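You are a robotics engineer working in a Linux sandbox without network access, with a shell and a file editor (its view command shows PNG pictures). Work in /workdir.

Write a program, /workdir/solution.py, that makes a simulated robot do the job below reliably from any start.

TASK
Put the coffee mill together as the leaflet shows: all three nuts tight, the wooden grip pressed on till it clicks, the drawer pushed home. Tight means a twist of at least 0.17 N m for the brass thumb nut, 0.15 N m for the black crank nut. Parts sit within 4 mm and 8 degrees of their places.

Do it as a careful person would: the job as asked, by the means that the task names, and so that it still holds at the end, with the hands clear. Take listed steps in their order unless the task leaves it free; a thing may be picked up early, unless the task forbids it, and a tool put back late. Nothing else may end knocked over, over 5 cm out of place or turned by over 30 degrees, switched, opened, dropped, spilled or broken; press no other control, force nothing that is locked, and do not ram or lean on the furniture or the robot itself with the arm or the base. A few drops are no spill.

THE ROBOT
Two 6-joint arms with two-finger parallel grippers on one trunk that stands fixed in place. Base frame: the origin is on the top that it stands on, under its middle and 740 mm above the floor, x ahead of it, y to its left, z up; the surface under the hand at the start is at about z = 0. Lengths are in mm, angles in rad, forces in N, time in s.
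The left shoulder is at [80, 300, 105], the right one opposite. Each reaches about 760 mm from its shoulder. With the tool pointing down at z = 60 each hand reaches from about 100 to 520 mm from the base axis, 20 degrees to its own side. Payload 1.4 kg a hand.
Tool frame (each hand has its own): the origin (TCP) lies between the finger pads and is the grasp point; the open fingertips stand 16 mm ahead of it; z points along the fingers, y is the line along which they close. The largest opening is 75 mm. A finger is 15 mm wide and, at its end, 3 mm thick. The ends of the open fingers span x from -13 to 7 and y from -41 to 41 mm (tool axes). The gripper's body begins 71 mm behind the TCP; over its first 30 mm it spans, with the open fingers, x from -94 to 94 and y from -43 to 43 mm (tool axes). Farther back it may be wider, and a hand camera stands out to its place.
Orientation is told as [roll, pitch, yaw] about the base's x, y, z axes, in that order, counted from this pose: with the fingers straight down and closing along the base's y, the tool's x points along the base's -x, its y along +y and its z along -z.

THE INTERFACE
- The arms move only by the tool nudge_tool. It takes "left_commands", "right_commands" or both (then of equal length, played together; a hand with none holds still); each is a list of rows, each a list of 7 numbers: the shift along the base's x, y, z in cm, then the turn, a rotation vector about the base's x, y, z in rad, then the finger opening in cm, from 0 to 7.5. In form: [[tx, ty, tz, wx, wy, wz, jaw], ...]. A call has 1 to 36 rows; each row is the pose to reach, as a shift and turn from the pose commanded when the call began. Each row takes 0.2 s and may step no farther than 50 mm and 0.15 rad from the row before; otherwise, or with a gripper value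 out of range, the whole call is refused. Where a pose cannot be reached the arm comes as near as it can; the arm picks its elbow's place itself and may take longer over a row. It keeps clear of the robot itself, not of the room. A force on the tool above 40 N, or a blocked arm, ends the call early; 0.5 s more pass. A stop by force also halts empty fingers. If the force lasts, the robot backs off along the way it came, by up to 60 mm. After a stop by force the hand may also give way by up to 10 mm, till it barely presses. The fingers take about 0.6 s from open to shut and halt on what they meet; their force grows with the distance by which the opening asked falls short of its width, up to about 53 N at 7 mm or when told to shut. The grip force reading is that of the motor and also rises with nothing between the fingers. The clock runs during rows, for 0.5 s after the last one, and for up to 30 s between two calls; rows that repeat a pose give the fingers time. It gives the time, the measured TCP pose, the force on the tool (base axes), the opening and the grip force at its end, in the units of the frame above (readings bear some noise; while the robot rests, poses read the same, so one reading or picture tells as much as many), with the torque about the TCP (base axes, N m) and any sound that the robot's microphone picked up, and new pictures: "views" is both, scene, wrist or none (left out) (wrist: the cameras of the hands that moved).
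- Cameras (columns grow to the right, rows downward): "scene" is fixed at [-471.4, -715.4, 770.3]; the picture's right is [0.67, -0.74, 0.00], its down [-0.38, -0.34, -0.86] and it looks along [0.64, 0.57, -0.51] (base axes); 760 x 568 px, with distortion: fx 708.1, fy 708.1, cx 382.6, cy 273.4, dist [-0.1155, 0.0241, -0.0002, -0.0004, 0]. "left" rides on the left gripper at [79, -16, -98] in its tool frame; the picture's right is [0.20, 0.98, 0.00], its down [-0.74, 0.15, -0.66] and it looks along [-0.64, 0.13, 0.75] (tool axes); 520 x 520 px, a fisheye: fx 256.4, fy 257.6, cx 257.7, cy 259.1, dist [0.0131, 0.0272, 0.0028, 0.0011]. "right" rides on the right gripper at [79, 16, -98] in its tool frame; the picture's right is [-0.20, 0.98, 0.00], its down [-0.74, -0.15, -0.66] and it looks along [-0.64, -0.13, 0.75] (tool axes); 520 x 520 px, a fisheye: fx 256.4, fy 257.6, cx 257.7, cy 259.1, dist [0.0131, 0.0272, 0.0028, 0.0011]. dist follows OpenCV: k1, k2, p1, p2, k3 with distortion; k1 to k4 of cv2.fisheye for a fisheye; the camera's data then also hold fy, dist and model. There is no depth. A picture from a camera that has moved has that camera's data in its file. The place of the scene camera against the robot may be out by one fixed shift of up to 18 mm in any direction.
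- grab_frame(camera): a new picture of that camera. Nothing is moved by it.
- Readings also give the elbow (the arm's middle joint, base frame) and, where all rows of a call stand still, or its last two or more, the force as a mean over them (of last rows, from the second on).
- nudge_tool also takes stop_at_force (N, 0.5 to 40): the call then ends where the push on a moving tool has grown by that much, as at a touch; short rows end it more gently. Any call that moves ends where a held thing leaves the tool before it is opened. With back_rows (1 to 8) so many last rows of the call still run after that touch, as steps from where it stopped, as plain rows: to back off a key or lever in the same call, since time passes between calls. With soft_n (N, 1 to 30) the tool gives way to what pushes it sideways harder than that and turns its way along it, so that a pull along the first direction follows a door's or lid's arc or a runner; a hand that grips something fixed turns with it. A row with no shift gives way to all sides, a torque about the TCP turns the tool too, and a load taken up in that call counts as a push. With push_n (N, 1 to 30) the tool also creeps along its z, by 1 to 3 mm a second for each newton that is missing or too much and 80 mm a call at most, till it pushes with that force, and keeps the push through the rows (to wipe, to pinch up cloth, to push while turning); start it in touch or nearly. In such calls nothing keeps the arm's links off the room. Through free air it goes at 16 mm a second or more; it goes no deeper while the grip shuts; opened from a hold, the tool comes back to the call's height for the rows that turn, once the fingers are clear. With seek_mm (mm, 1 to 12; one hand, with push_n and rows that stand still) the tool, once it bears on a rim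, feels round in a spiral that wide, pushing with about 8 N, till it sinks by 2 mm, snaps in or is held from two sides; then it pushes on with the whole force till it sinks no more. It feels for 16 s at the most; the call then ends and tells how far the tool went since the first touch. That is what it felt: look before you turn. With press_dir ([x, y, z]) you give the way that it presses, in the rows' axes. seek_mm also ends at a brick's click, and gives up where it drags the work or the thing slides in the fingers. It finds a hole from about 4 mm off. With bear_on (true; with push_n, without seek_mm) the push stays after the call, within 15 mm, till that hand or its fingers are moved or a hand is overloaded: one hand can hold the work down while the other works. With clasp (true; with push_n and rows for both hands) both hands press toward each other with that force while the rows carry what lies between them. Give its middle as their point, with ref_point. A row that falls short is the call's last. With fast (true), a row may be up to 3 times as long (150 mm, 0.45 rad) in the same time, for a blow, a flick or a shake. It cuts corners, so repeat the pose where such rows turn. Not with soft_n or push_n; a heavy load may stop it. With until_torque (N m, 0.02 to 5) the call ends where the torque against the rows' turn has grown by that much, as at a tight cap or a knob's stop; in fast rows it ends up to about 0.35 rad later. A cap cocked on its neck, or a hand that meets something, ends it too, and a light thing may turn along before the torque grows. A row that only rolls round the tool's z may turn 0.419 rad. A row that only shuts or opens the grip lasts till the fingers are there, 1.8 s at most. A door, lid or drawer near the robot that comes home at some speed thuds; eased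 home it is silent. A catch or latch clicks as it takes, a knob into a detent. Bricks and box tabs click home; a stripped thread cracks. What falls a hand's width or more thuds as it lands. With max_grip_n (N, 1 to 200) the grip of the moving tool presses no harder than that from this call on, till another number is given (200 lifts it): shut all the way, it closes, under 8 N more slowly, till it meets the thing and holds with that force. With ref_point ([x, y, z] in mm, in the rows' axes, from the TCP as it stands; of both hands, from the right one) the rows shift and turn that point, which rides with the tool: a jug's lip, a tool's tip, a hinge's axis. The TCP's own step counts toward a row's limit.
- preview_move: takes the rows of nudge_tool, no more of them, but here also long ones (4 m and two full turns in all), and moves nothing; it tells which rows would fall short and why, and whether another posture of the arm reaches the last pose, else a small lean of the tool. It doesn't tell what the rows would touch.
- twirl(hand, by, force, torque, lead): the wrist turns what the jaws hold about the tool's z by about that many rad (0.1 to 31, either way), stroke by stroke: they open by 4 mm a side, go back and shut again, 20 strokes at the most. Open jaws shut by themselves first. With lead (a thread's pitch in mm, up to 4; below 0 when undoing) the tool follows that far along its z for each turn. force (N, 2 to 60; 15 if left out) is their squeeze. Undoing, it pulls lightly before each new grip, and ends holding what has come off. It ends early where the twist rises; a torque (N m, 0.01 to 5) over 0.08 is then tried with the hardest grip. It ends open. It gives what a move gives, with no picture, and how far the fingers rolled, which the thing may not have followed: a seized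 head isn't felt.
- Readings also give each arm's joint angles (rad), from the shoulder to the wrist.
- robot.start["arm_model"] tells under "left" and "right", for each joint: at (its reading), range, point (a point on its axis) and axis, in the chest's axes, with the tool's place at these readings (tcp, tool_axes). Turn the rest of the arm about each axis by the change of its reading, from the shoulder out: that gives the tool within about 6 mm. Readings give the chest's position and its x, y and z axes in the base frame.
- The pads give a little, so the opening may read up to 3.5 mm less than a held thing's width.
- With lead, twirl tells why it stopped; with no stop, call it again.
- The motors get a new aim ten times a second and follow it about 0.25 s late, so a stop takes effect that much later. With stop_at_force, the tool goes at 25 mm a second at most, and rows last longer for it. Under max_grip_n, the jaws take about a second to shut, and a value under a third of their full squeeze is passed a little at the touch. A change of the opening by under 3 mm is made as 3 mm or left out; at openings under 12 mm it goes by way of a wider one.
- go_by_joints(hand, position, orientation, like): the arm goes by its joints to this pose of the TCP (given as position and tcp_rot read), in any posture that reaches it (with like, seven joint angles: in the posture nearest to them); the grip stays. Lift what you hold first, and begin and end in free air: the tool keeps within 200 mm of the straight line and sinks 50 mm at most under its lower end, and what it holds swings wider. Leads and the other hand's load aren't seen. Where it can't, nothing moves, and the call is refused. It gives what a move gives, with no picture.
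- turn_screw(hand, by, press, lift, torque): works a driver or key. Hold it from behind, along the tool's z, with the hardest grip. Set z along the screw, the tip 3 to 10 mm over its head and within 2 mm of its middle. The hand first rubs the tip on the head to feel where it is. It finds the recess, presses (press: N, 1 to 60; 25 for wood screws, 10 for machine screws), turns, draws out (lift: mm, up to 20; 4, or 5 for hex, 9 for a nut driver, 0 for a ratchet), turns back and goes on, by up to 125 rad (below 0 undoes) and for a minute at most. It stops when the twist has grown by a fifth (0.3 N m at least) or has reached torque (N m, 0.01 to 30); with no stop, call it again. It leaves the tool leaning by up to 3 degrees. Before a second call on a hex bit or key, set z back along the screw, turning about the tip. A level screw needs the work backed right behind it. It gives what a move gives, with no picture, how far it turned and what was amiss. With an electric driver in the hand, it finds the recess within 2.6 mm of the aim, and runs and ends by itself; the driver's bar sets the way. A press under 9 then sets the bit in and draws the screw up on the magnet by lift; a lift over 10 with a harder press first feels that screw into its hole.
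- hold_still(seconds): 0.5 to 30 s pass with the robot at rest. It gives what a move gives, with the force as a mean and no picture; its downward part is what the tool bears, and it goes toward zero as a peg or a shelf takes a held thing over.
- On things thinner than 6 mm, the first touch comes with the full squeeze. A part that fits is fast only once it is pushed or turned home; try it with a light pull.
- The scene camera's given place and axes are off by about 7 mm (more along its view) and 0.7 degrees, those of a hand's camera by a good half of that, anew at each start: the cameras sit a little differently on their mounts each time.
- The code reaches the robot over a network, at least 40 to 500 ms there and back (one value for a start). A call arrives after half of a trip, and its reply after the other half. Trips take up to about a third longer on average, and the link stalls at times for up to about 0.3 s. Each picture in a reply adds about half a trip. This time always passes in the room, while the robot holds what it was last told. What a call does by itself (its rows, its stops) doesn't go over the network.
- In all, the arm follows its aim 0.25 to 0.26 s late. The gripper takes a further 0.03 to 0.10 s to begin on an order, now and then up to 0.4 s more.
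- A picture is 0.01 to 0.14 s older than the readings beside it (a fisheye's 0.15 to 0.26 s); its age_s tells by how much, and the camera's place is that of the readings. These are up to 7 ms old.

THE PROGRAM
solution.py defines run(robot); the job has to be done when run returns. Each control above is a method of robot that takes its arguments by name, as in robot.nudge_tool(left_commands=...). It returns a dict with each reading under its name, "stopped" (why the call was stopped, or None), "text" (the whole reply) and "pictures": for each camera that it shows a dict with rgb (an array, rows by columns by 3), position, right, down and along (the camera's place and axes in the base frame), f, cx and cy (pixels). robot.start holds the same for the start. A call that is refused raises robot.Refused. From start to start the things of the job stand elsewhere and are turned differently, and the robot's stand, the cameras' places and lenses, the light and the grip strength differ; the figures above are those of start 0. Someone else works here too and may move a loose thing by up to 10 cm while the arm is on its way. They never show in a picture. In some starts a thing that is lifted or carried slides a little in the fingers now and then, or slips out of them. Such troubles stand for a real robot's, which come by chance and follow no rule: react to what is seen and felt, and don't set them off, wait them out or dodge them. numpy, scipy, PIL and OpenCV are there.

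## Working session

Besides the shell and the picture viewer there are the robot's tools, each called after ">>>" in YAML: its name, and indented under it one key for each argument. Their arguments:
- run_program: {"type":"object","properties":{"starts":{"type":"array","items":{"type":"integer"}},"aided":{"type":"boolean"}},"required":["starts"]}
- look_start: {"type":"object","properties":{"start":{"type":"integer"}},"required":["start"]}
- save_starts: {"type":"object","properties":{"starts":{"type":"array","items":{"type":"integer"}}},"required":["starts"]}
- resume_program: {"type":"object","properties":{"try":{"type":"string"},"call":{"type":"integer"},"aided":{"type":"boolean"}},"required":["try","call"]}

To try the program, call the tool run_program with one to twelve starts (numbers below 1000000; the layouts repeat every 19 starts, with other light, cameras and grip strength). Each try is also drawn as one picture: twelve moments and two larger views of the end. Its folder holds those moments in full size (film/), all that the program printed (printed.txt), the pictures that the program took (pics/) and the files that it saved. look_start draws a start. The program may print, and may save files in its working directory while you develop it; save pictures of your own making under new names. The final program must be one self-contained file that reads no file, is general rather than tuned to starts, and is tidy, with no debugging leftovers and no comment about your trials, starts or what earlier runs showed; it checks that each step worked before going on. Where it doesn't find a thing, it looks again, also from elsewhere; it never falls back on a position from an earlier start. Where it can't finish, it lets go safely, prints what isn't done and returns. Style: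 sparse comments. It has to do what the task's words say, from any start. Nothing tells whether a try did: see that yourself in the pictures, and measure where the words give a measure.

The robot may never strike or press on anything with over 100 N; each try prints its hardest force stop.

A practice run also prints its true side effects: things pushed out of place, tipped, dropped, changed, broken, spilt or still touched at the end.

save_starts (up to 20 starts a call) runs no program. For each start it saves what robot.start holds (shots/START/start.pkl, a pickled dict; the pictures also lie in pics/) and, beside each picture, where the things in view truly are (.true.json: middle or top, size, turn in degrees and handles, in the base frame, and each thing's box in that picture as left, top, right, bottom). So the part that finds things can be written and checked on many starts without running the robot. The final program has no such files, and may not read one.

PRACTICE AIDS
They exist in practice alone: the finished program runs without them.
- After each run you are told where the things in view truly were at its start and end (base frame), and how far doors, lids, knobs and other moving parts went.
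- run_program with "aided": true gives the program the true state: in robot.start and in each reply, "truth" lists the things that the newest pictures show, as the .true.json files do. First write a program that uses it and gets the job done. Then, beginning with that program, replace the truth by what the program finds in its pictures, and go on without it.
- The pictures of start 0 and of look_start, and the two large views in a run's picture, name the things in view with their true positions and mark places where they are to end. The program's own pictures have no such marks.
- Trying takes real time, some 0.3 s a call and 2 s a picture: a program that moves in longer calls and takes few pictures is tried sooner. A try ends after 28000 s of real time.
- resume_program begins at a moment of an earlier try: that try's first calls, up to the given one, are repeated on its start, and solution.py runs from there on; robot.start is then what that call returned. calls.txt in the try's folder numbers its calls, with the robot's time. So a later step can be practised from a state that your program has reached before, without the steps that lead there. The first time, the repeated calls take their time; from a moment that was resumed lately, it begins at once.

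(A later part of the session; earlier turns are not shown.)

>>> run_program:
  starts: [152,153,154,155,156,157,158,159,160,161]
  aided: true

```text
start 152: the program ran to its end; ended at 2094 s after 648 calls; force stops 0; side effects: none; picture: runs/048_start152/film.png
truly, at the start (base frame, mm): coffee mill body middle [285.0, 27.0, 49.0], turned -85.0 degrees; ring burr middle [233.0, 148.0, 16.0], turned -113.0 degrees; burr spindle middle [230.0, 245.0, 64.0], turned -90.0 degrees; copper hopper middle [364.0, 158.0, 34.0], turned 176.0 degrees; spindle bush middle [307.0, -51.0, 9.0], turned 151.0 degrees; hopper cover middle [277.0, -160.0, 15.0], turned -90.0 degrees; mill crank middle [367.0, -205.0, 21.0], turned -109.0 degrees; brass washer middle [280.0, -295.0, 18.0], turned -90.0 degrees; grounds drawer middle [254.0, 322.0, 31.0], turned -90.0 degrees; brass thumb nut middle [236.0, -96.0, 18.0], turned -31.0 degrees; brass thumb nut middle [207.0, -142.0, 18.0], turned -16.0 degrees; black crank nut middle [270.0, -238.0, 20.0], turned 11.0 degrees; wooden crank grip middle [339.0, -302.0, 21.0], turned 52.0 degrees; burr board middle [280.0, 250.0, 17.0], turned -90.0 degrees; crank board middle [280.0, -210.0, 10.0], turned -90.0 degrees; red-striped towel middle [346.0, 471.0, 20.0], its own corners [[441.0, 548.0, 2.0], [374.0, 463.0, 1.0], [283.0, 393.0, 1.0], [299.0, 580.0, 1.0]], 24% lying open
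truly, at the end (base frame, mm): coffee mill body middle [285.0, 27.0, 49.0], turned -84.0 degrees; burr spindle middle [284.0, 27.0, 118.0], turned -179.0 degrees; copper hopper middle [284.0, 27.0, 110.0], turned 141.0 degrees; hopper cover middle [283.0, 27.0, 143.0], turned -64.0 degrees; mill crank middle [286.0, -16.0, 164.0], turned -86.0 degrees; brass washer middle [284.0, 25.0, 163.0], turned 19.0 degrees; grounds drawer middle [261.0, 24.0, 35.0], turned -84.0 degrees; brass thumb nut middle [336.0, -15.0, 98.0], turned -11.0 degrees; brass thumb nut middle [233.0, 69.0, 98.0], turned 37.0 degrees; black crank nut middle [283.0, 25.0, 177.0], turned 47.0 degrees; wooden crank grip middle [289.0, -59.0, 178.0], turned 12.0 degrees; table football ball middle [284.0, -437.0, 22.0], turned 106.0 degrees; red-striped towel middle [346.0, 471.0, 20.0], its own corners [[441.0, 548.0, 2.0], [374.0, 463.0, 1.0], [283.0, 393.0, 1.0], [299.0, 580.0, 1.0]], 24% lying open; small ball dish middle [284.0, -437.0, 10.0], turned -74.0 degrees; burr board middle [280.0, 250.0, 17.0], turned -90.0 degrees; crank board middle [280.0, -210.0, 10.0], turned -90.0 degrees
648 calls; ['90 the fingers met something on their way to the thumb nut', '408 the crank nut is no longer where it was seen']

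start 153: the program ran to its end; ended at 2213 s after 656 calls; force stops 0; side effects: none; picture: runs/048_start153/film.png
truly, at the start (base frame, mm): coffee mill body middle [248.0, 120.0, 49.0], turned -74.0 degrees; ring burr middle [156.0, 269.0, 16.0], turned 81.0 degrees; burr spindle middle [180.0, 345.0, 64.0], turned -90.0 degrees; copper hopper middle [292.0, 315.0, 34.0], turned -90.0 degrees; spindle bush middle [316.0, -40.0, 17.0], turned -104.0 degrees; hopper cover middle [227.0, -60.0, 15.0], turned -90.0 degrees; mill crank middle [111.0, -136.0, 18.0], turned -167.0 degrees; brass washer middle [230.0, -195.0, 18.0], turned -90.0 degrees; grounds drawer middle [204.0, 422.0, 31.0], turned -90.0 degrees; brass thumb nut middle [157.0, -54.0, 18.0], turned -154.0 degrees; brass thumb nut middle [82.0, 10.0, 10.0], turned 150.0 degrees; black crank nut middle [357.0, -138.0, 14.0], turned -85.0 degrees; wooden crank grip middle [151.0, -195.0, 21.0], turned 70.0 degrees; table football ball middle [324.0, -304.0, 22.0], turned 105.0 degrees; small ball dish middle [324.0, -304.0, 10.0], turned -75.0 degrees; burr board middle [230.0, 350.0, 17.0], turned -90.0 degrees
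truly, at the end (base frame, mm): coffee mill body middle [248.0, 120.0, 49.0], turned -74.0 degrees; burr spindle middle [248.0, 120.0, 118.0], turned 100.0 degrees; copper hopper middle [248.0, 121.0, 110.0], turned 150.0 degrees; hopper cover middle [248.0, 121.0, 143.0], turned -65.0 degrees; mill crank middle [259.0, 79.0, 164.0], turned -74.0 degrees; brass washer middle [249.0, 119.0, 163.0], turned -11.0 degrees; grounds drawer middle [225.0, 115.0, 35.0], turned -74.0 degrees; brass thumb nut middle [190.0, 153.0, 98.0], turned -98.0 degrees; brass thumb nut middle [306.0, 88.0, 98.0], turned 36.0 degrees; black crank nut middle [248.0, 119.0, 177.0], turned 93.0 degrees; wooden crank grip middle [271.0, 37.0, 178.0], turned -113.0 degrees; red-striped towel middle [296.0, 571.0, 20.0], its own corners [[391.0, 648.0, 2.0], [324.0, 563.0, 1.0], [233.0, 493.0, 1.0], [249.0, 680.0, 1.0]], 24% lying open; burr board middle [230.0, 350.0, 17.0], turned -90.0 degrees; table football ball middle [324.0, -304.0, 22.0], turned 105.0 degrees; small ball dish middle [324.0, -304.0, 10.0], turned -75.0 degrees
656 calls; []

start 154: the program ran to its end; ended at 1909 s after 564 calls; force stops 0; side effects: none; picture: runs/048_start154/film.png
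truly, at the start (base frame, mm): coffee mill body middle [260.0, 120.0, 49.0], turned -90.0 degrees; ring burr middle [225.0, 231.0, 16.0], turned -121.0 degrees; burr spindle middle [230.0, 345.0, 64.0], turned -90.0 degrees; copper hopper middle [342.0, 315.0, 34.0], turned -90.0 degrees; spindle bush middle [311.0, -122.0, 17.0], turned -16.0 degrees; hopper cover middle [241.0, -66.0, 15.0], turned 171.0 degrees; mill crank middle [382.0, -185.0, 20.0], turned 72.0 degrees; brass washer middle [280.0, -195.0, 18.0], turned -90.0 degrees; grounds drawer middle [254.0, 422.0, 31.0], turned -90.0 degrees; brass thumb nut middle [301.0, 25.0, 10.0], turned -103.0 degrees; brass thumb nut middle [250.0, -144.0, 18.0], turned 82.0 degrees; black crank nut middle [229.0, 20.0, 12.0], turned 105.0 degrees; wooden crank grip middle [354.0, -58.0, 21.0], turned -172.0 degrees; table football ball middle [281.0, -305.0, 22.0], turned 79.0 degrees; small ball dish middle [281.0, -305.0, 10.0], turned -101.0 degrees; burr board middle [280.0, 350.0, 17.0], turned -90.0 degrees
truly, at the end (base frame, mm): coffee mill body middle [261.0, 121.0, 49.0], turned -89.0 degrees; copper hopper middle [260.0, 120.0, 110.0], turned -44.0 degrees; hopper cover middle [260.0, 120.0, 143.0], turned -163.0 degrees; mill crank middle [259.0, 77.0, 164.0], turned -91.0 degrees; brass washer middle [260.0, 118.0, 163.0], turned -144.0 degrees; grounds drawer middle [237.0, 121.0, 35.0], turned -89.0 degrees; brass thumb nut middle [308.0, 74.0, 98.0], turned -84.0 degrees; brass thumb nut middle [213.0, 167.0, 98.0], turned 126.0 degrees; black crank nut middle [260.0, 119.0, 177.0], turned -12.0 degrees; wooden crank grip middle [258.0, 34.0, 177.0], turned 99.0 degrees; red-striped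 towel middle [346.0, 571.0, 20.0], its own corners [[441.0, 648.0, 2.0], [374.0, 563.0, 1.0], [283.0, 493.0, 1.0], [299.0, 680.0, 1.0]], 24% lying open; burr board middle [280.0, 350.0, 17.0], turned -90.0 degrees; table football ball middle [281.0, -305.0, 22.0], turned 79.0 degrees; small ball dish middle [281.0, -305.0, 10.0], turned -101.0 degrees
564 calls; []

start 155: the program ran to its end; ended at 2134 s after 641 calls; force stops 0; side effects: none; picture: runs/048_start155/film.png
truly, at the start (base frame, mm): coffee mill body middle [269.0, 71.0, 49.0], turned -93.0 degrees; ring burr middle [225.0, 187.0, 16.0], turned 28.0 degrees; burr spindle middle [230.0, 295.0, 64.0], turned -90.0 degrees; copper hopper middle [360.0, 247.0, 34.0], turned 150.0 degrees; spindle bush middle [185.0, -182.0, 17.0], turned -90.0 degrees; hopper cover middle [277.0, -110.0, 15.0], turned -90.0 degrees; mill crank middle [340.0, -177.0, 23.0], turned -90.0 degrees; brass washer middle [280.0, -245.0, 18.0], turned -90.0 degrees; grounds drawer middle [172.0, 389.0, 30.0], turned 175.0 degrees; brass thumb nut middle [342.0, -51.0, 18.0], turned -25.0 degrees; brass thumb nut middle [227.0, -184.0, 18.0], turned 37.0 degrees; black crank nut middle [282.0, -46.0, 20.0], turned -9.0 degrees; wooden crank grip middle [406.0, -174.0, 13.0], turned -83.0 degrees; table football ball middle [354.0, -357.0, 22.0], turned 106.0 degrees; small ball dish middle [354.0, -357.0, 10.0], turned -74.0 degrees; burr board middle [280.0, 300.0, 17.0], turned -90.0 degrees
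truly, at the end (base frame, mm): coffee mill body middle [269.0, 72.0, 49.0], turned -93.0 degrees; burr spindle middle [270.0, 71.0, 118.0], turned 174.0 degrees; copper hopper middle [270.0, 72.0, 110.0], turned 133.0 degrees; spindle bush middle [270.0, 71.0, 135.0], turned -77.0 degrees; hopper cover middle [270.0, 71.0, 143.0], turned -71.0 degrees; mill crank middle [269.0, 28.0, 164.0], turned -91.0 degrees; brass washer middle [270.0, 70.0, 163.0], turned 13.0 degrees; grounds drawer middle [245.0, 74.0, 35.0], turned -93.0 degrees; brass thumb nut middle [314.0, 22.0, 98.0], turned 25.0 degrees; brass thumb nut middle [224.0, 121.0, 98.0], turned 61.0 degrees; black crank nut middle [270.0, 70.0, 177.0], turned -27.0 degrees; wooden crank grip middle [269.0, -15.0, 178.0], turned 58.0 degrees; red-striped towel middle [346.0, 521.0, 20.0], its own corners [[441.0, 598.0, 2.0], [374.0, 513.0, 1.0], [283.0, 443.0, 1.0], [299.0, 630.0, 1.0]], 24% lying open; table football ball middle [354.0, -357.0, 22.0], turned 106.0 degrees; small ball dish middle [354.0, -357.0, 10.0], turned -74.0 degrees; burr board middle [280.0, 300.0, 17.0], turned -90.0 degrees
641 calls; ['571 the drawer slipped out of the fingers', '580 the drawer was missed']

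start 156: the program ran to its end; ended at 2106 s after 568 calls; force stops 0; side effects: none; picture: runs/048_start156/film.png
truly, at the start (base frame, mm): coffee mill body middle [331.0, 137.0, 49.0], turned -88.0 degrees; ring burr middle [227.0, 265.0, 15.0], turned 41.0 degrees; burr spindle middle [280.0, 345.0, 64.0], turned -90.0 degrees; copper hopper middle [463.0, 236.0, 30.0], turned -93.0 degrees; spindle bush middle [385.0, -25.0, 17.0], turned -90.0 degrees; hopper cover middle [327.0, -60.0, 15.0], turned -90.0 degrees; mill crank middle [412.0, -114.0, 21.0], turned -84.0 degrees; brass washer middle [330.0, -195.0, 18.0], turned -90.0 degrees; grounds drawer middle [303.0, 422.0, 31.0], turned -90.0 degrees; brass thumb nut middle [231.0, -33.0, 18.0], turned 101.0 degrees; brass thumb nut middle [429.0, -14.0, 18.0], turned -133.0 degrees; black crank nut middle [263.0, -185.0, 20.0], turned 146.0 degrees; wooden crank grip middle [350.0, 17.0, 18.0], turned 59.0 degrees; table football ball middle [372.0, -334.0, 22.0], turned 76.0 degrees; small ball dish middle [372.0, -334.0, 10.0], turned -104.0 degrees; burr board middle [330.0, 350.0, 17.0], turned -90.0 degrees
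truly, at the end (base frame, mm): coffee mill body middle [332.0, 137.0, 49.0], turned -87.0 degrees; burr spindle middle [332.0, 137.0, 118.0], turned 179.0 degrees; copper hopper middle [331.0, 138.0, 110.0], turned -42.0 degrees; hopper cover middle [331.0, 137.0, 143.0], turned -68.0 degrees; mill crank middle [334.0, 95.0, 164.0], turned -86.0 degrees; brass washer middle [331.0, 136.0, 163.0], turned -22.0 degrees; grounds drawer middle [308.0, 135.0, 35.0], turned -87.0 degrees; brass thumb nut middle [283.0, 182.0, 98.0], turned 159.0 degrees; brass thumb nut middle [381.0, 92.0, 98.0], turned -132.0 degrees; black crank nut middle [331.0, 136.0, 177.0], turned -148.0 degrees; wooden crank grip middle [337.0, 52.0, 178.0], turned -162.0 degrees; red-striped towel middle [396.0, 571.0, 20.0], its own corners [[491.0, 648.0, 2.0], [424.0, 563.0, 1.0], [333.0, 493.0, 1.0], [349.0, 680.0, 1.0]], 24% lying open; burr board middle [330.0, 350.0, 17.0], turned -90.0 degrees; table football ball middle [372.0, -334.0, 22.0], turned 76.0 degrees; small ball dish middle [372.0, -334.0, 10.0], turned -104.0 degrees; teal t-shirt middle [157.0, -860.0, 32.0], its own corners (two of the hem, then the upper outer ends) [[-6.0, -838.0, 10.0], [54.0, -825.0, 58.0], [122.0, -798.0, 64.0], [56.0, -786.0, 29.0]], the middle of its top edge [142.0, -770.0, 60.0], 18% lying open
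568 calls; []

start 157: the program ran to its end; ended at 2157 s after 711 calls; force stops 0; side effects: none; picture: runs/048_start157/film.png
truly, at the start (base frame, mm): coffee mill body middle [319.0, 115.0, 49.0], turned -23.0 degrees; ring burr middle [269.0, 248.0, 16.0], turned 17.0 degrees; burr spindle middle [280.0, 345.0, 64.0], turned -90.0 degrees; copper hopper middle [404.0, 398.0, 34.0], turned -157.0 degrees; spindle bush middle [233.0, -161.0, 17.0], turned 87.0 degrees; hopper cover middle [325.0, -64.0, 15.0], turned -92.0 degrees; mill crank middle [420.0, -105.0, 20.0], turned 36.0 degrees; brass washer middle [323.0, -199.0, 18.0], turned -92.0 degrees; grounds drawer middle [219.0, 433.0, 30.0], turned 75.0 degrees; brass thumb nut middle [262.0, -43.0, 18.0], turned 42.0 degrees; brass thumb nut middle [262.0, -87.0, 18.0], turned -92.0 degrees; black crank nut middle [247.0, -206.0, 20.0], turned 10.0 degrees; wooden crank grip middle [338.0, -145.0, 21.0], turned 78.0 degrees; table football ball middle [341.0, -307.0, 22.0], turned 64.0 degrees; small ball dish middle [341.0, -307.0, 10.0], turned -116.0 degrees; burr board middle [330.0, 350.0, 17.0], turned -90.0 degrees
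truly, at the end (base frame, mm): coffee mill body middle [318.0, 115.0, 49.0], turned -23.0 degrees; copper hopper middle [318.0, 115.0, 110.0], turned -158.0 degrees; spindle bush middle [319.0, 114.0, 135.0], turned 112.0 degrees; hopper cover middle [319.0, 114.0, 143.0], turned -77.0 degrees; mill crank middle [358.0, 96.0, 163.0], turned -25.0 degrees; brass washer middle [320.0, 114.0, 163.0], turned 24.0 degrees; grounds drawer middle [310.0, 93.0, 35.0], turned -23.0 degrees; brass thumb nut middle [380.0, 140.0, 98.0], turned 95.0 degrees; brass thumb nut middle [256.0, 91.0, 98.0], turned -58.0 degrees; black crank nut middle [320.0, 114.0, 177.0], turned 78.0 degrees; wooden crank grip middle [397.0, 77.0, 177.0], turned -30.0 degrees; red-striped towel middle [396.0, 571.0, 20.0], its own corners [[491.0, 648.0, 2.0], [424.0, 563.0, 1.0], [333.0, 493.0, 1.0], [349.0, 680.0, 1.0]], 24% lying open; burr board middle [330.0, 350.0, 17.0], turned -90.0 degrees; table football ball middle [341.0, -307.0, 22.0], turned 64.0 degrees; small ball dish middle [341.0, -307.0, 10.0], turned -116.0 degrees; teal t-shirt middle [157.0, -860.0, 32.0], its own corners (two of the hem, then the upper outer ends) [[-6.0, -838.0, 10.0], [54.0, -825.0, 58.0], [122.0, -798.0, 64.0], [56.0, -786.0, 29.0]], the middle of its top edge [142.0, -770.0, 60.0], 18% lying open
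711 calls; ['349 the bush does not go down', '414 the crank slipped out of the fingers']

start 158: the program ran to its end; ended at 2119 s after 671 calls; force stops 0; side effects: none; picture: runs/048_start158/film.png
truly, at the start (base frame, mm): coffee mill body middle [280.0, 89.0, 49.0], turned -94.0 degrees; ring burr middle [240.0, 224.0, 16.0], turned -89.0 degrees; burr spindle middle [239.0, 294.0, 64.0], turned -89.0 degrees; copper hopper middle [351.0, 266.0, 34.0], turned -89.0 degrees; spindle bush middle [218.0, -49.0, 17.0], turned -16.0 degrees; hopper cover middle [277.0, -110.0, 15.0], turned -90.0 degrees; mill crank middle [364.0, -213.0, 21.0], turned -66.0 degrees; brass washer middle [280.0, -245.0, 18.0], turned -90.0 degrees; grounds drawer middle [261.0, 371.0, 31.0], turned -89.0 degrees; brass thumb nut middle [269.0, -26.0, 10.0], turned -37.0 degrees; brass thumb nut middle [215.0, -135.0, 18.0], turned -90.0 degrees; black crank nut middle [427.0, -133.0, 12.0], turned -28.0 degrees; wooden crank grip middle [126.0, -227.0, 13.0], turned 34.0 degrees; table football ball middle [313.0, -361.0, 22.0], turned 76.0 degrees; small ball dish middle [313.0, -361.0, 10.0], turned -104.0 degrees; burr board middle [289.0, 300.0, 17.0], turned -89.0 degrees
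truly, at the end (base frame, mm): coffee mill body middle [280.0, 89.0, 49.0], turned -93.0 degrees; copper hopper middle [280.0, 90.0, 110.0], turned -48.0 degrees; spindle bush middle [280.0, 89.0, 135.0], turned -19.0 degrees; hopper cover middle [279.0, 89.0, 143.0], turned -79.0 degrees; mill crank middle [277.0, 46.0, 164.0], turned -94.0 degrees; brass washer middle [280.0, 88.0, 163.0], turned -7.0 degrees; grounds drawer middle [256.0, 91.0, 35.0], turned -93.0 degrees; brass thumb nut middle [236.0, 139.0, 98.0], turned -2.0 degrees; brass thumb nut middle [324.0, 39.0, 98.0], turned -58.0 degrees; black crank nut middle [280.0, 88.0, 177.0], turned 47.0 degrees; wooden crank grip middle [274.0, 3.0, 178.0], turned -29.0 degrees; red-striped towel middle [346.0, 521.0, 20.0], its own corners [[441.0, 598.0, 2.0], [374.0, 513.0, 1.0], [283.0, 443.0, 1.0], [299.0, 630.0, 1.0]], 24% lying open; table football ball middle [313.0, -361.0, 22.0], turned 76.0 degrees; small ball dish middle [313.0, -361.0, 10.0], turned -104.0 degrees; burr board middle [289.0, 300.0, 17.0], turned -89.0 degrees; crank board middle [280.0, -160.0, 10.0], turned -90.0 degrees
671 calls; []

start 159: the program ran to its end; ended at 2448 s after 691 calls; force stops 0; side effects: none; picture: runs/048_start159/film.png
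truly, at the start (base frame, mm): coffee mill body middle [310.0, 170.0, 49.0], turned -90.0 degrees; ring burr middle [295.0, 276.0, 15.0], turned 8.0 degrees; burr spindle middle [280.0, 395.0, 64.0], turned -90.0 degrees; copper hopper middle [426.0, 363.0, 34.0], turned -86.0 degrees; spindle bush middle [295.0, 85.0, 12.0], turned 180.0 degrees; hopper cover middle [327.0, -10.0, 15.0], turned -90.0 degrees; mill crank middle [390.0, -77.0, 23.0], turned -90.0 degrees; brass washer middle [330.0, -145.0, 18.0], turned -90.0 degrees; grounds drawer middle [304.0, 472.0, 31.0], turned -90.0 degrees; brass thumb nut middle [256.0, -96.0, 18.0], turned -160.0 degrees; brass thumb nut middle [268.0, 6.0, 18.0], turned -83.0 degrees; black crank nut middle [243.0, 69.0, 12.0], turned -166.0 degrees; wooden crank grip middle [265.0, -150.0, 26.0], turned -90.0 degrees; table football ball middle [487.0, -219.0, 22.0], turned 125.0 degrees; small ball dish middle [487.0, -219.0, 10.0], turned -55.0 degrees; burr board middle [330.0, 400.0, 17.0], turned -90.0 degrees
truly, at the end (base frame, mm): coffee mill body middle [310.0, 170.0, 49.0], turned -90.0 degrees; burr spindle middle [310.0, 169.0, 118.0], turned 175.0 degrees; copper hopper middle [310.0, 170.0, 110.0], turned -44.0 degrees; hopper cover middle [310.0, 170.0, 143.0], turned -70.0 degrees; mill crank middle [310.0, 126.0, 164.0], turned -90.0 degrees; brass washer middle [310.0, 168.0, 163.0], turned -27.0 degrees; grounds drawer middle [286.0, 169.0, 35.0], turned -90.0 degrees; brass thumb nut middle [263.0, 217.0, 98.0], turned -92.0 degrees; brass thumb nut middle [357.0, 123.0, 98.0], turned -47.0 degrees; black crank nut middle [310.0, 168.0, 177.0], turned 148.0 degrees; wooden crank grip middle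 [310.0, 83.0, 177.0], turned -33.0 degrees; burr board middle [330.0, 400.0, 17.0], turned -90.0 degrees; red-striped towel middle [396.0, 621.0, 20.0], its own corners [[491.0, 698.0, 2.0], [424.0, 613.0, 1.0], [333.0, 543.0, 1.0], [349.0, 730.0, 1.0]], 24% lying open; teal t-shirt middle [157.0, -810.0, 32.0], its own corners (two of the hem, then the upper outer ends) [[-6.0, -788.0, 10.0], [54.0, -775.0, 58.0], [122.0, -748.0, 64.0], [56.0, -736.0, 29.0]], the middle of its top edge [142.0, -720.0, 60.0], 18% lying open; table football ball middle [487.0, -219.0, 22.0], turned 125.0 degrees; small ball dish middle [487.0, -219.0, 10.0], turned -55.0 degrees
691 calls; ['56 the spindle is no longer where it was seen']

start 160: the program ran to its end; ended at 2038 s after 601 calls; force stops 0; side effects: none; picture: runs/048_start160/film.png
truly, at the start (base frame, mm): coffee mill body middle [273.0, 129.0, 49.0], turned -88.0 degrees; ring burr middle [292.0, 288.0, 16.0], turned -172.0 degrees; burr spindle middle [280.0, 345.0, 64.0], turned -90.0 degrees; copper hopper middle [435.0, 216.0, 32.0], turned -63.0 degrees; spindle bush middle [396.0, -10.0, 17.0], turned -30.0 degrees; hopper cover middle [336.0, -113.0, 15.0], turned 2.0 degrees; mill crank middle [390.0, -127.0, 23.0], turned -90.0 degrees; brass washer middle [330.0, -195.0, 18.0], turned -90.0 degrees; grounds drawer middle [303.0, 422.0, 31.0], turned -90.0 degrees; brass thumb nut middle [444.0, -138.0, 12.0], turned 89.0 degrees; brass thumb nut middle [244.0, -70.0, 18.0], turned 87.0 degrees; black crank nut middle [324.0, -4.0, 20.0], turned 178.0 degrees; wooden crank grip middle [269.0, -166.0, 21.0], turned 27.0 degrees; table football ball middle [323.0, -302.0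, 22.0], turned 119.0 degrees; small ball dish middle [323.0, -302.0, 10.0], turned -61.0 degrees; burr board middle [330.0, 350.0, 17.0], turned -90.0 degrees
truly, at the end (base frame, mm): coffee mill body middle [273.0, 130.0, 49.0], turned -88.0 degrees; copper hopper middle [273.0, 129.0, 110.0], turned -43.0 degrees; hopper cover middle [273.0, 129.0, 143.0], turned 27.0 degrees; mill crank middle [275.0, 86.0, 163.0], turned -88.0 degrees; brass washer middle [273.0, 127.0, 163.0], turned 41.0 degrees; grounds drawer middle [249.0, 130.0, 35.0], turned -88.0 degrees; brass thumb nut middle [224.0, 175.0, 98.0], turned 5.0 degrees; brass thumb nut middle [322.0, 84.0, 98.0], turned 117.0 degrees; black crank nut middle [273.0, 127.0, 177.0], turned -109.0 degrees; wooden crank grip middle [276.0, 42.0, 177.0], turned -131.0 degrees; red-striped towel middle [396.0, 571.0, 20.0], its own corners [[491.0, 648.0, 2.0], [424.0, 563.0, 1.0], [333.0, 493.0, 1.0], [349.0, 680.0, 1.0]], 24% lying open; burr board middle [330.0, 350.0, 17.0], turned -90.0 degrees; table football ball middle [323.0, -302.0, 22.0], turned 119.0 degrees; small ball dish middle [323.0, -302.0, 10.0], turned -61.0 degrees
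601 calls; []

start 161: the program ran to its end; ended at 2646 s after 757 calls; force stops 0; side effects: none; picture: runs/048_start161/film.png
truly, at the start (base frame, mm): coffee mill body middle [209.0, 121.0, 49.0], turned -92.0 degrees; ring burr middle [148.0, 247.0, 16.0], turned 61.0 degrees; burr spindle middle [180.0, 345.0, 64.0], turned -90.0 degrees; copper hopper middle [280.0, 256.0, 34.0], turned 169.0 degrees; spindle bush middle [290.0, 18.0, 9.0], turned 140.0 degrees; hopper cover middle [212.0, -14.0, 15.0], turned -110.0 degrees; mill crank middle [317.0, -176.0, 19.0], turned -150.0 degrees; brass washer middle [230.0, -195.0, 18.0], turned -90.0 degrees; grounds drawer middle [204.0, 422.0, 31.0], turned -90.0 degrees; brass thumb nut middle [129.0, 19.0, 10.0], turned -44.0 degrees; brass thumb nut middle [165.0, -85.0, 18.0], turned -90.0 degrees; black crank nut middle [328.0, -35.0, 20.0], turned 171.0 degrees; wooden crank grip middle [166.0, -129.0, 21.0], turned 4.0 degrees; table football ball middle [269.0, -328.0, 22.0], turned 65.0 degrees; small ball dish middle [269.0, -328.0, 10.0], turned -115.0 degrees; burr board middle [230.0, 350.0, 17.0], turned -90.0 degrees
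truly, at the end (base frame, mm): coffee mill body middle [209.0, 111.0, 49.0], turned -91.0 degrees; copper hopper middle [209.0, 112.0, 110.0], turned 134.0 degrees; hopper cover middle [209.0, 112.0, 143.0], turned -127.0 degrees; mill crank middle [208.0, 68.0, 164.0], turned -91.0 degrees; brass washer middle [209.0, 110.0, 163.0], turned 61.0 degrees; grounds drawer middle [204.0, 422.0, 31.0], turned -90.0 degrees; brass thumb nut middle [255.0, 64.0, 98.0], turned -22.0 degrees; brass thumb nut middle [163.0, 159.0, 98.0], turned -51.0 degrees; black crank nut middle [208.0, 110.0, 177.0], turned -101.0 degrees; wooden crank grip middle [206.0, 25.0, 178.0], turned 173.0 degrees; burr board middle [230.0, 350.0, 17.0], turned -90.0 degrees; table football ball middle [269.0, -328.0, 22.0], turned 65.0 degrees; small ball dish middle [269.0, -328.0, 10.0], turned -115.0 degrees; coffee mill leaflet middle [512.0, 100.0, 133.0], turned -86.0 degrees; crank board middle [230.0, -110.0, 10.0], turned -90.0 degrees; red-striped towel middle [296.0, 571.0, 20.0], its own corners [[391.0, 648.0, 2.0], [324.0, 563.0, 1.0], [233.0, 493.0, 1.0], [249.0, 680.0, 1.0]], 24% lying open
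  File "solution.py", line 2742, in make_room
    self.locate_mill(0.45)
    ~~~~~~~~~~~~~~~~^^^^^^
  File "solution.py", line 1907, in locate_mill
    raise Trouble('the mill was not found')
<run_path>.Trouble: the mill was not found
```

```bash
cd /workdir/dev; ./lg 048_start161 200 | tail -60
```

```text
[647] make room 29 42 [ 0.32 19.46 0. ][ 0. 0. 13.]
[647] push right 34.38 -0.49 29
[649] at mill 0.62
[651] pushed 6 [ 8.56 16.77 0.95][ 4.8 -2.4 0.5] [-0.40 -5.20 0.30] None
[661] TROUBLE the mill was not found
[661] ---- checkpoint trouble
[663] make room 29 42 [ 0.3 19.46 0. ][ 0. 0. 13.]
[663] push right 34.38 -0.49 29
[665] at mill 0.61
[667] pushed 6 [ 7.94 15.54 2.8 ][ 4.9 -2.2 0.1] [-0.20 -5 -1] None
[677] TROUBLE the mill was not found
[677] ---- checkpoint trouble
[679] make room 29 42 [ 0.3 19.46 0. ][ 0. 0. 13.]
[679] push right 34.38 -0.49 29
[681] at mill 0.62
[683] pushed 6 [ 8.55 16.15 1.62][ 4.5 -2. 0.1] [0.80 -6.10 1.50] None
[693] TROUBLE the mill was not found
[693] ---- checkpoint trouble
[695] make room 29 42 [ 0.27 19.46 0. ][ 0. 0. 13.]
[695] push right 34.38 -0.49 29
[697] at mill 0.60
[699] pushed 6 [ 8.42 17.61 1.42][ 5.3 -2.1 0.3] [0.20 -4.60 0.20] None
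[709] TROUBLE the mill was not found
[709] ---- checkpoint trouble
[711] make room 29 42 [ 0.33 19.46 0. ][ 0. 0. 13.]
[711] push right 34.38 -0.49 29
[713] at mill 0.60
[715] pushed 6 [ 7.89 17.14 0.88][ 5. -2.2 0.1] [-0.50 -4.70 0.90] None
[725] TROUBLE the mill was not found
[725] ---- checkpoint trouble
[727] make room 29 42 [ 0.3 19.46 0. ][ 0. 0. 13.]
[727] push right 34.38 -0.49 29
[729] at mill 0.60
[731] pushed 6 [ 8.11 17.29 1.23][ 5.3 -2.2 0.4] [0.50 -5.80 -0.40] None
[741] TROUBLE the mill was not found
[741] ---- checkpoint trouble
[743] make room 29 42 [ 0.31 19.46 0. ][ 0. 0. 13.]
[743] push right 34.38 -0.49 29
[745] at mill 0.59
[747] pushed 6 [ 8.52 17.2 1.8 ][ 5.3 -2.1 0.7] [1.20 -5.70 1.10] None
[757] Traceback (most recent call last):
 File "solution.py", line 2890, in run
 try: _run(robot); print(_calls[0], 'calls;', _troubles); checkpoint(_job[0], 'end')
 ~~~~^^^^^^^
 File "solution.py", line 2823, in run
 trouble = job.attempt(*step)
 File "solution.py", line 2803, in attempt
 return steps[0](*steps[1:]) and None
 ~~~~~~~~^^^^^^^^^^^^
 File "solution.py", line 2749, in close_drawer
 if self.drawer_has_room(self.world.things['body'], slack) or not self.make_room():
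 ~~~~~~~~~~~~~~^^
 File "solution.py", line 2742, in make_room
 self.locate_mill(0.45)
 ~~~~~~~~~~~~~~~~^^^^^^
 File "solution.py", line 1907, in locate_mill
 raise Trouble('the mill was not found')
<run_path>.Trouble: the mill was not found

[757] ---- checkpoint crash
```

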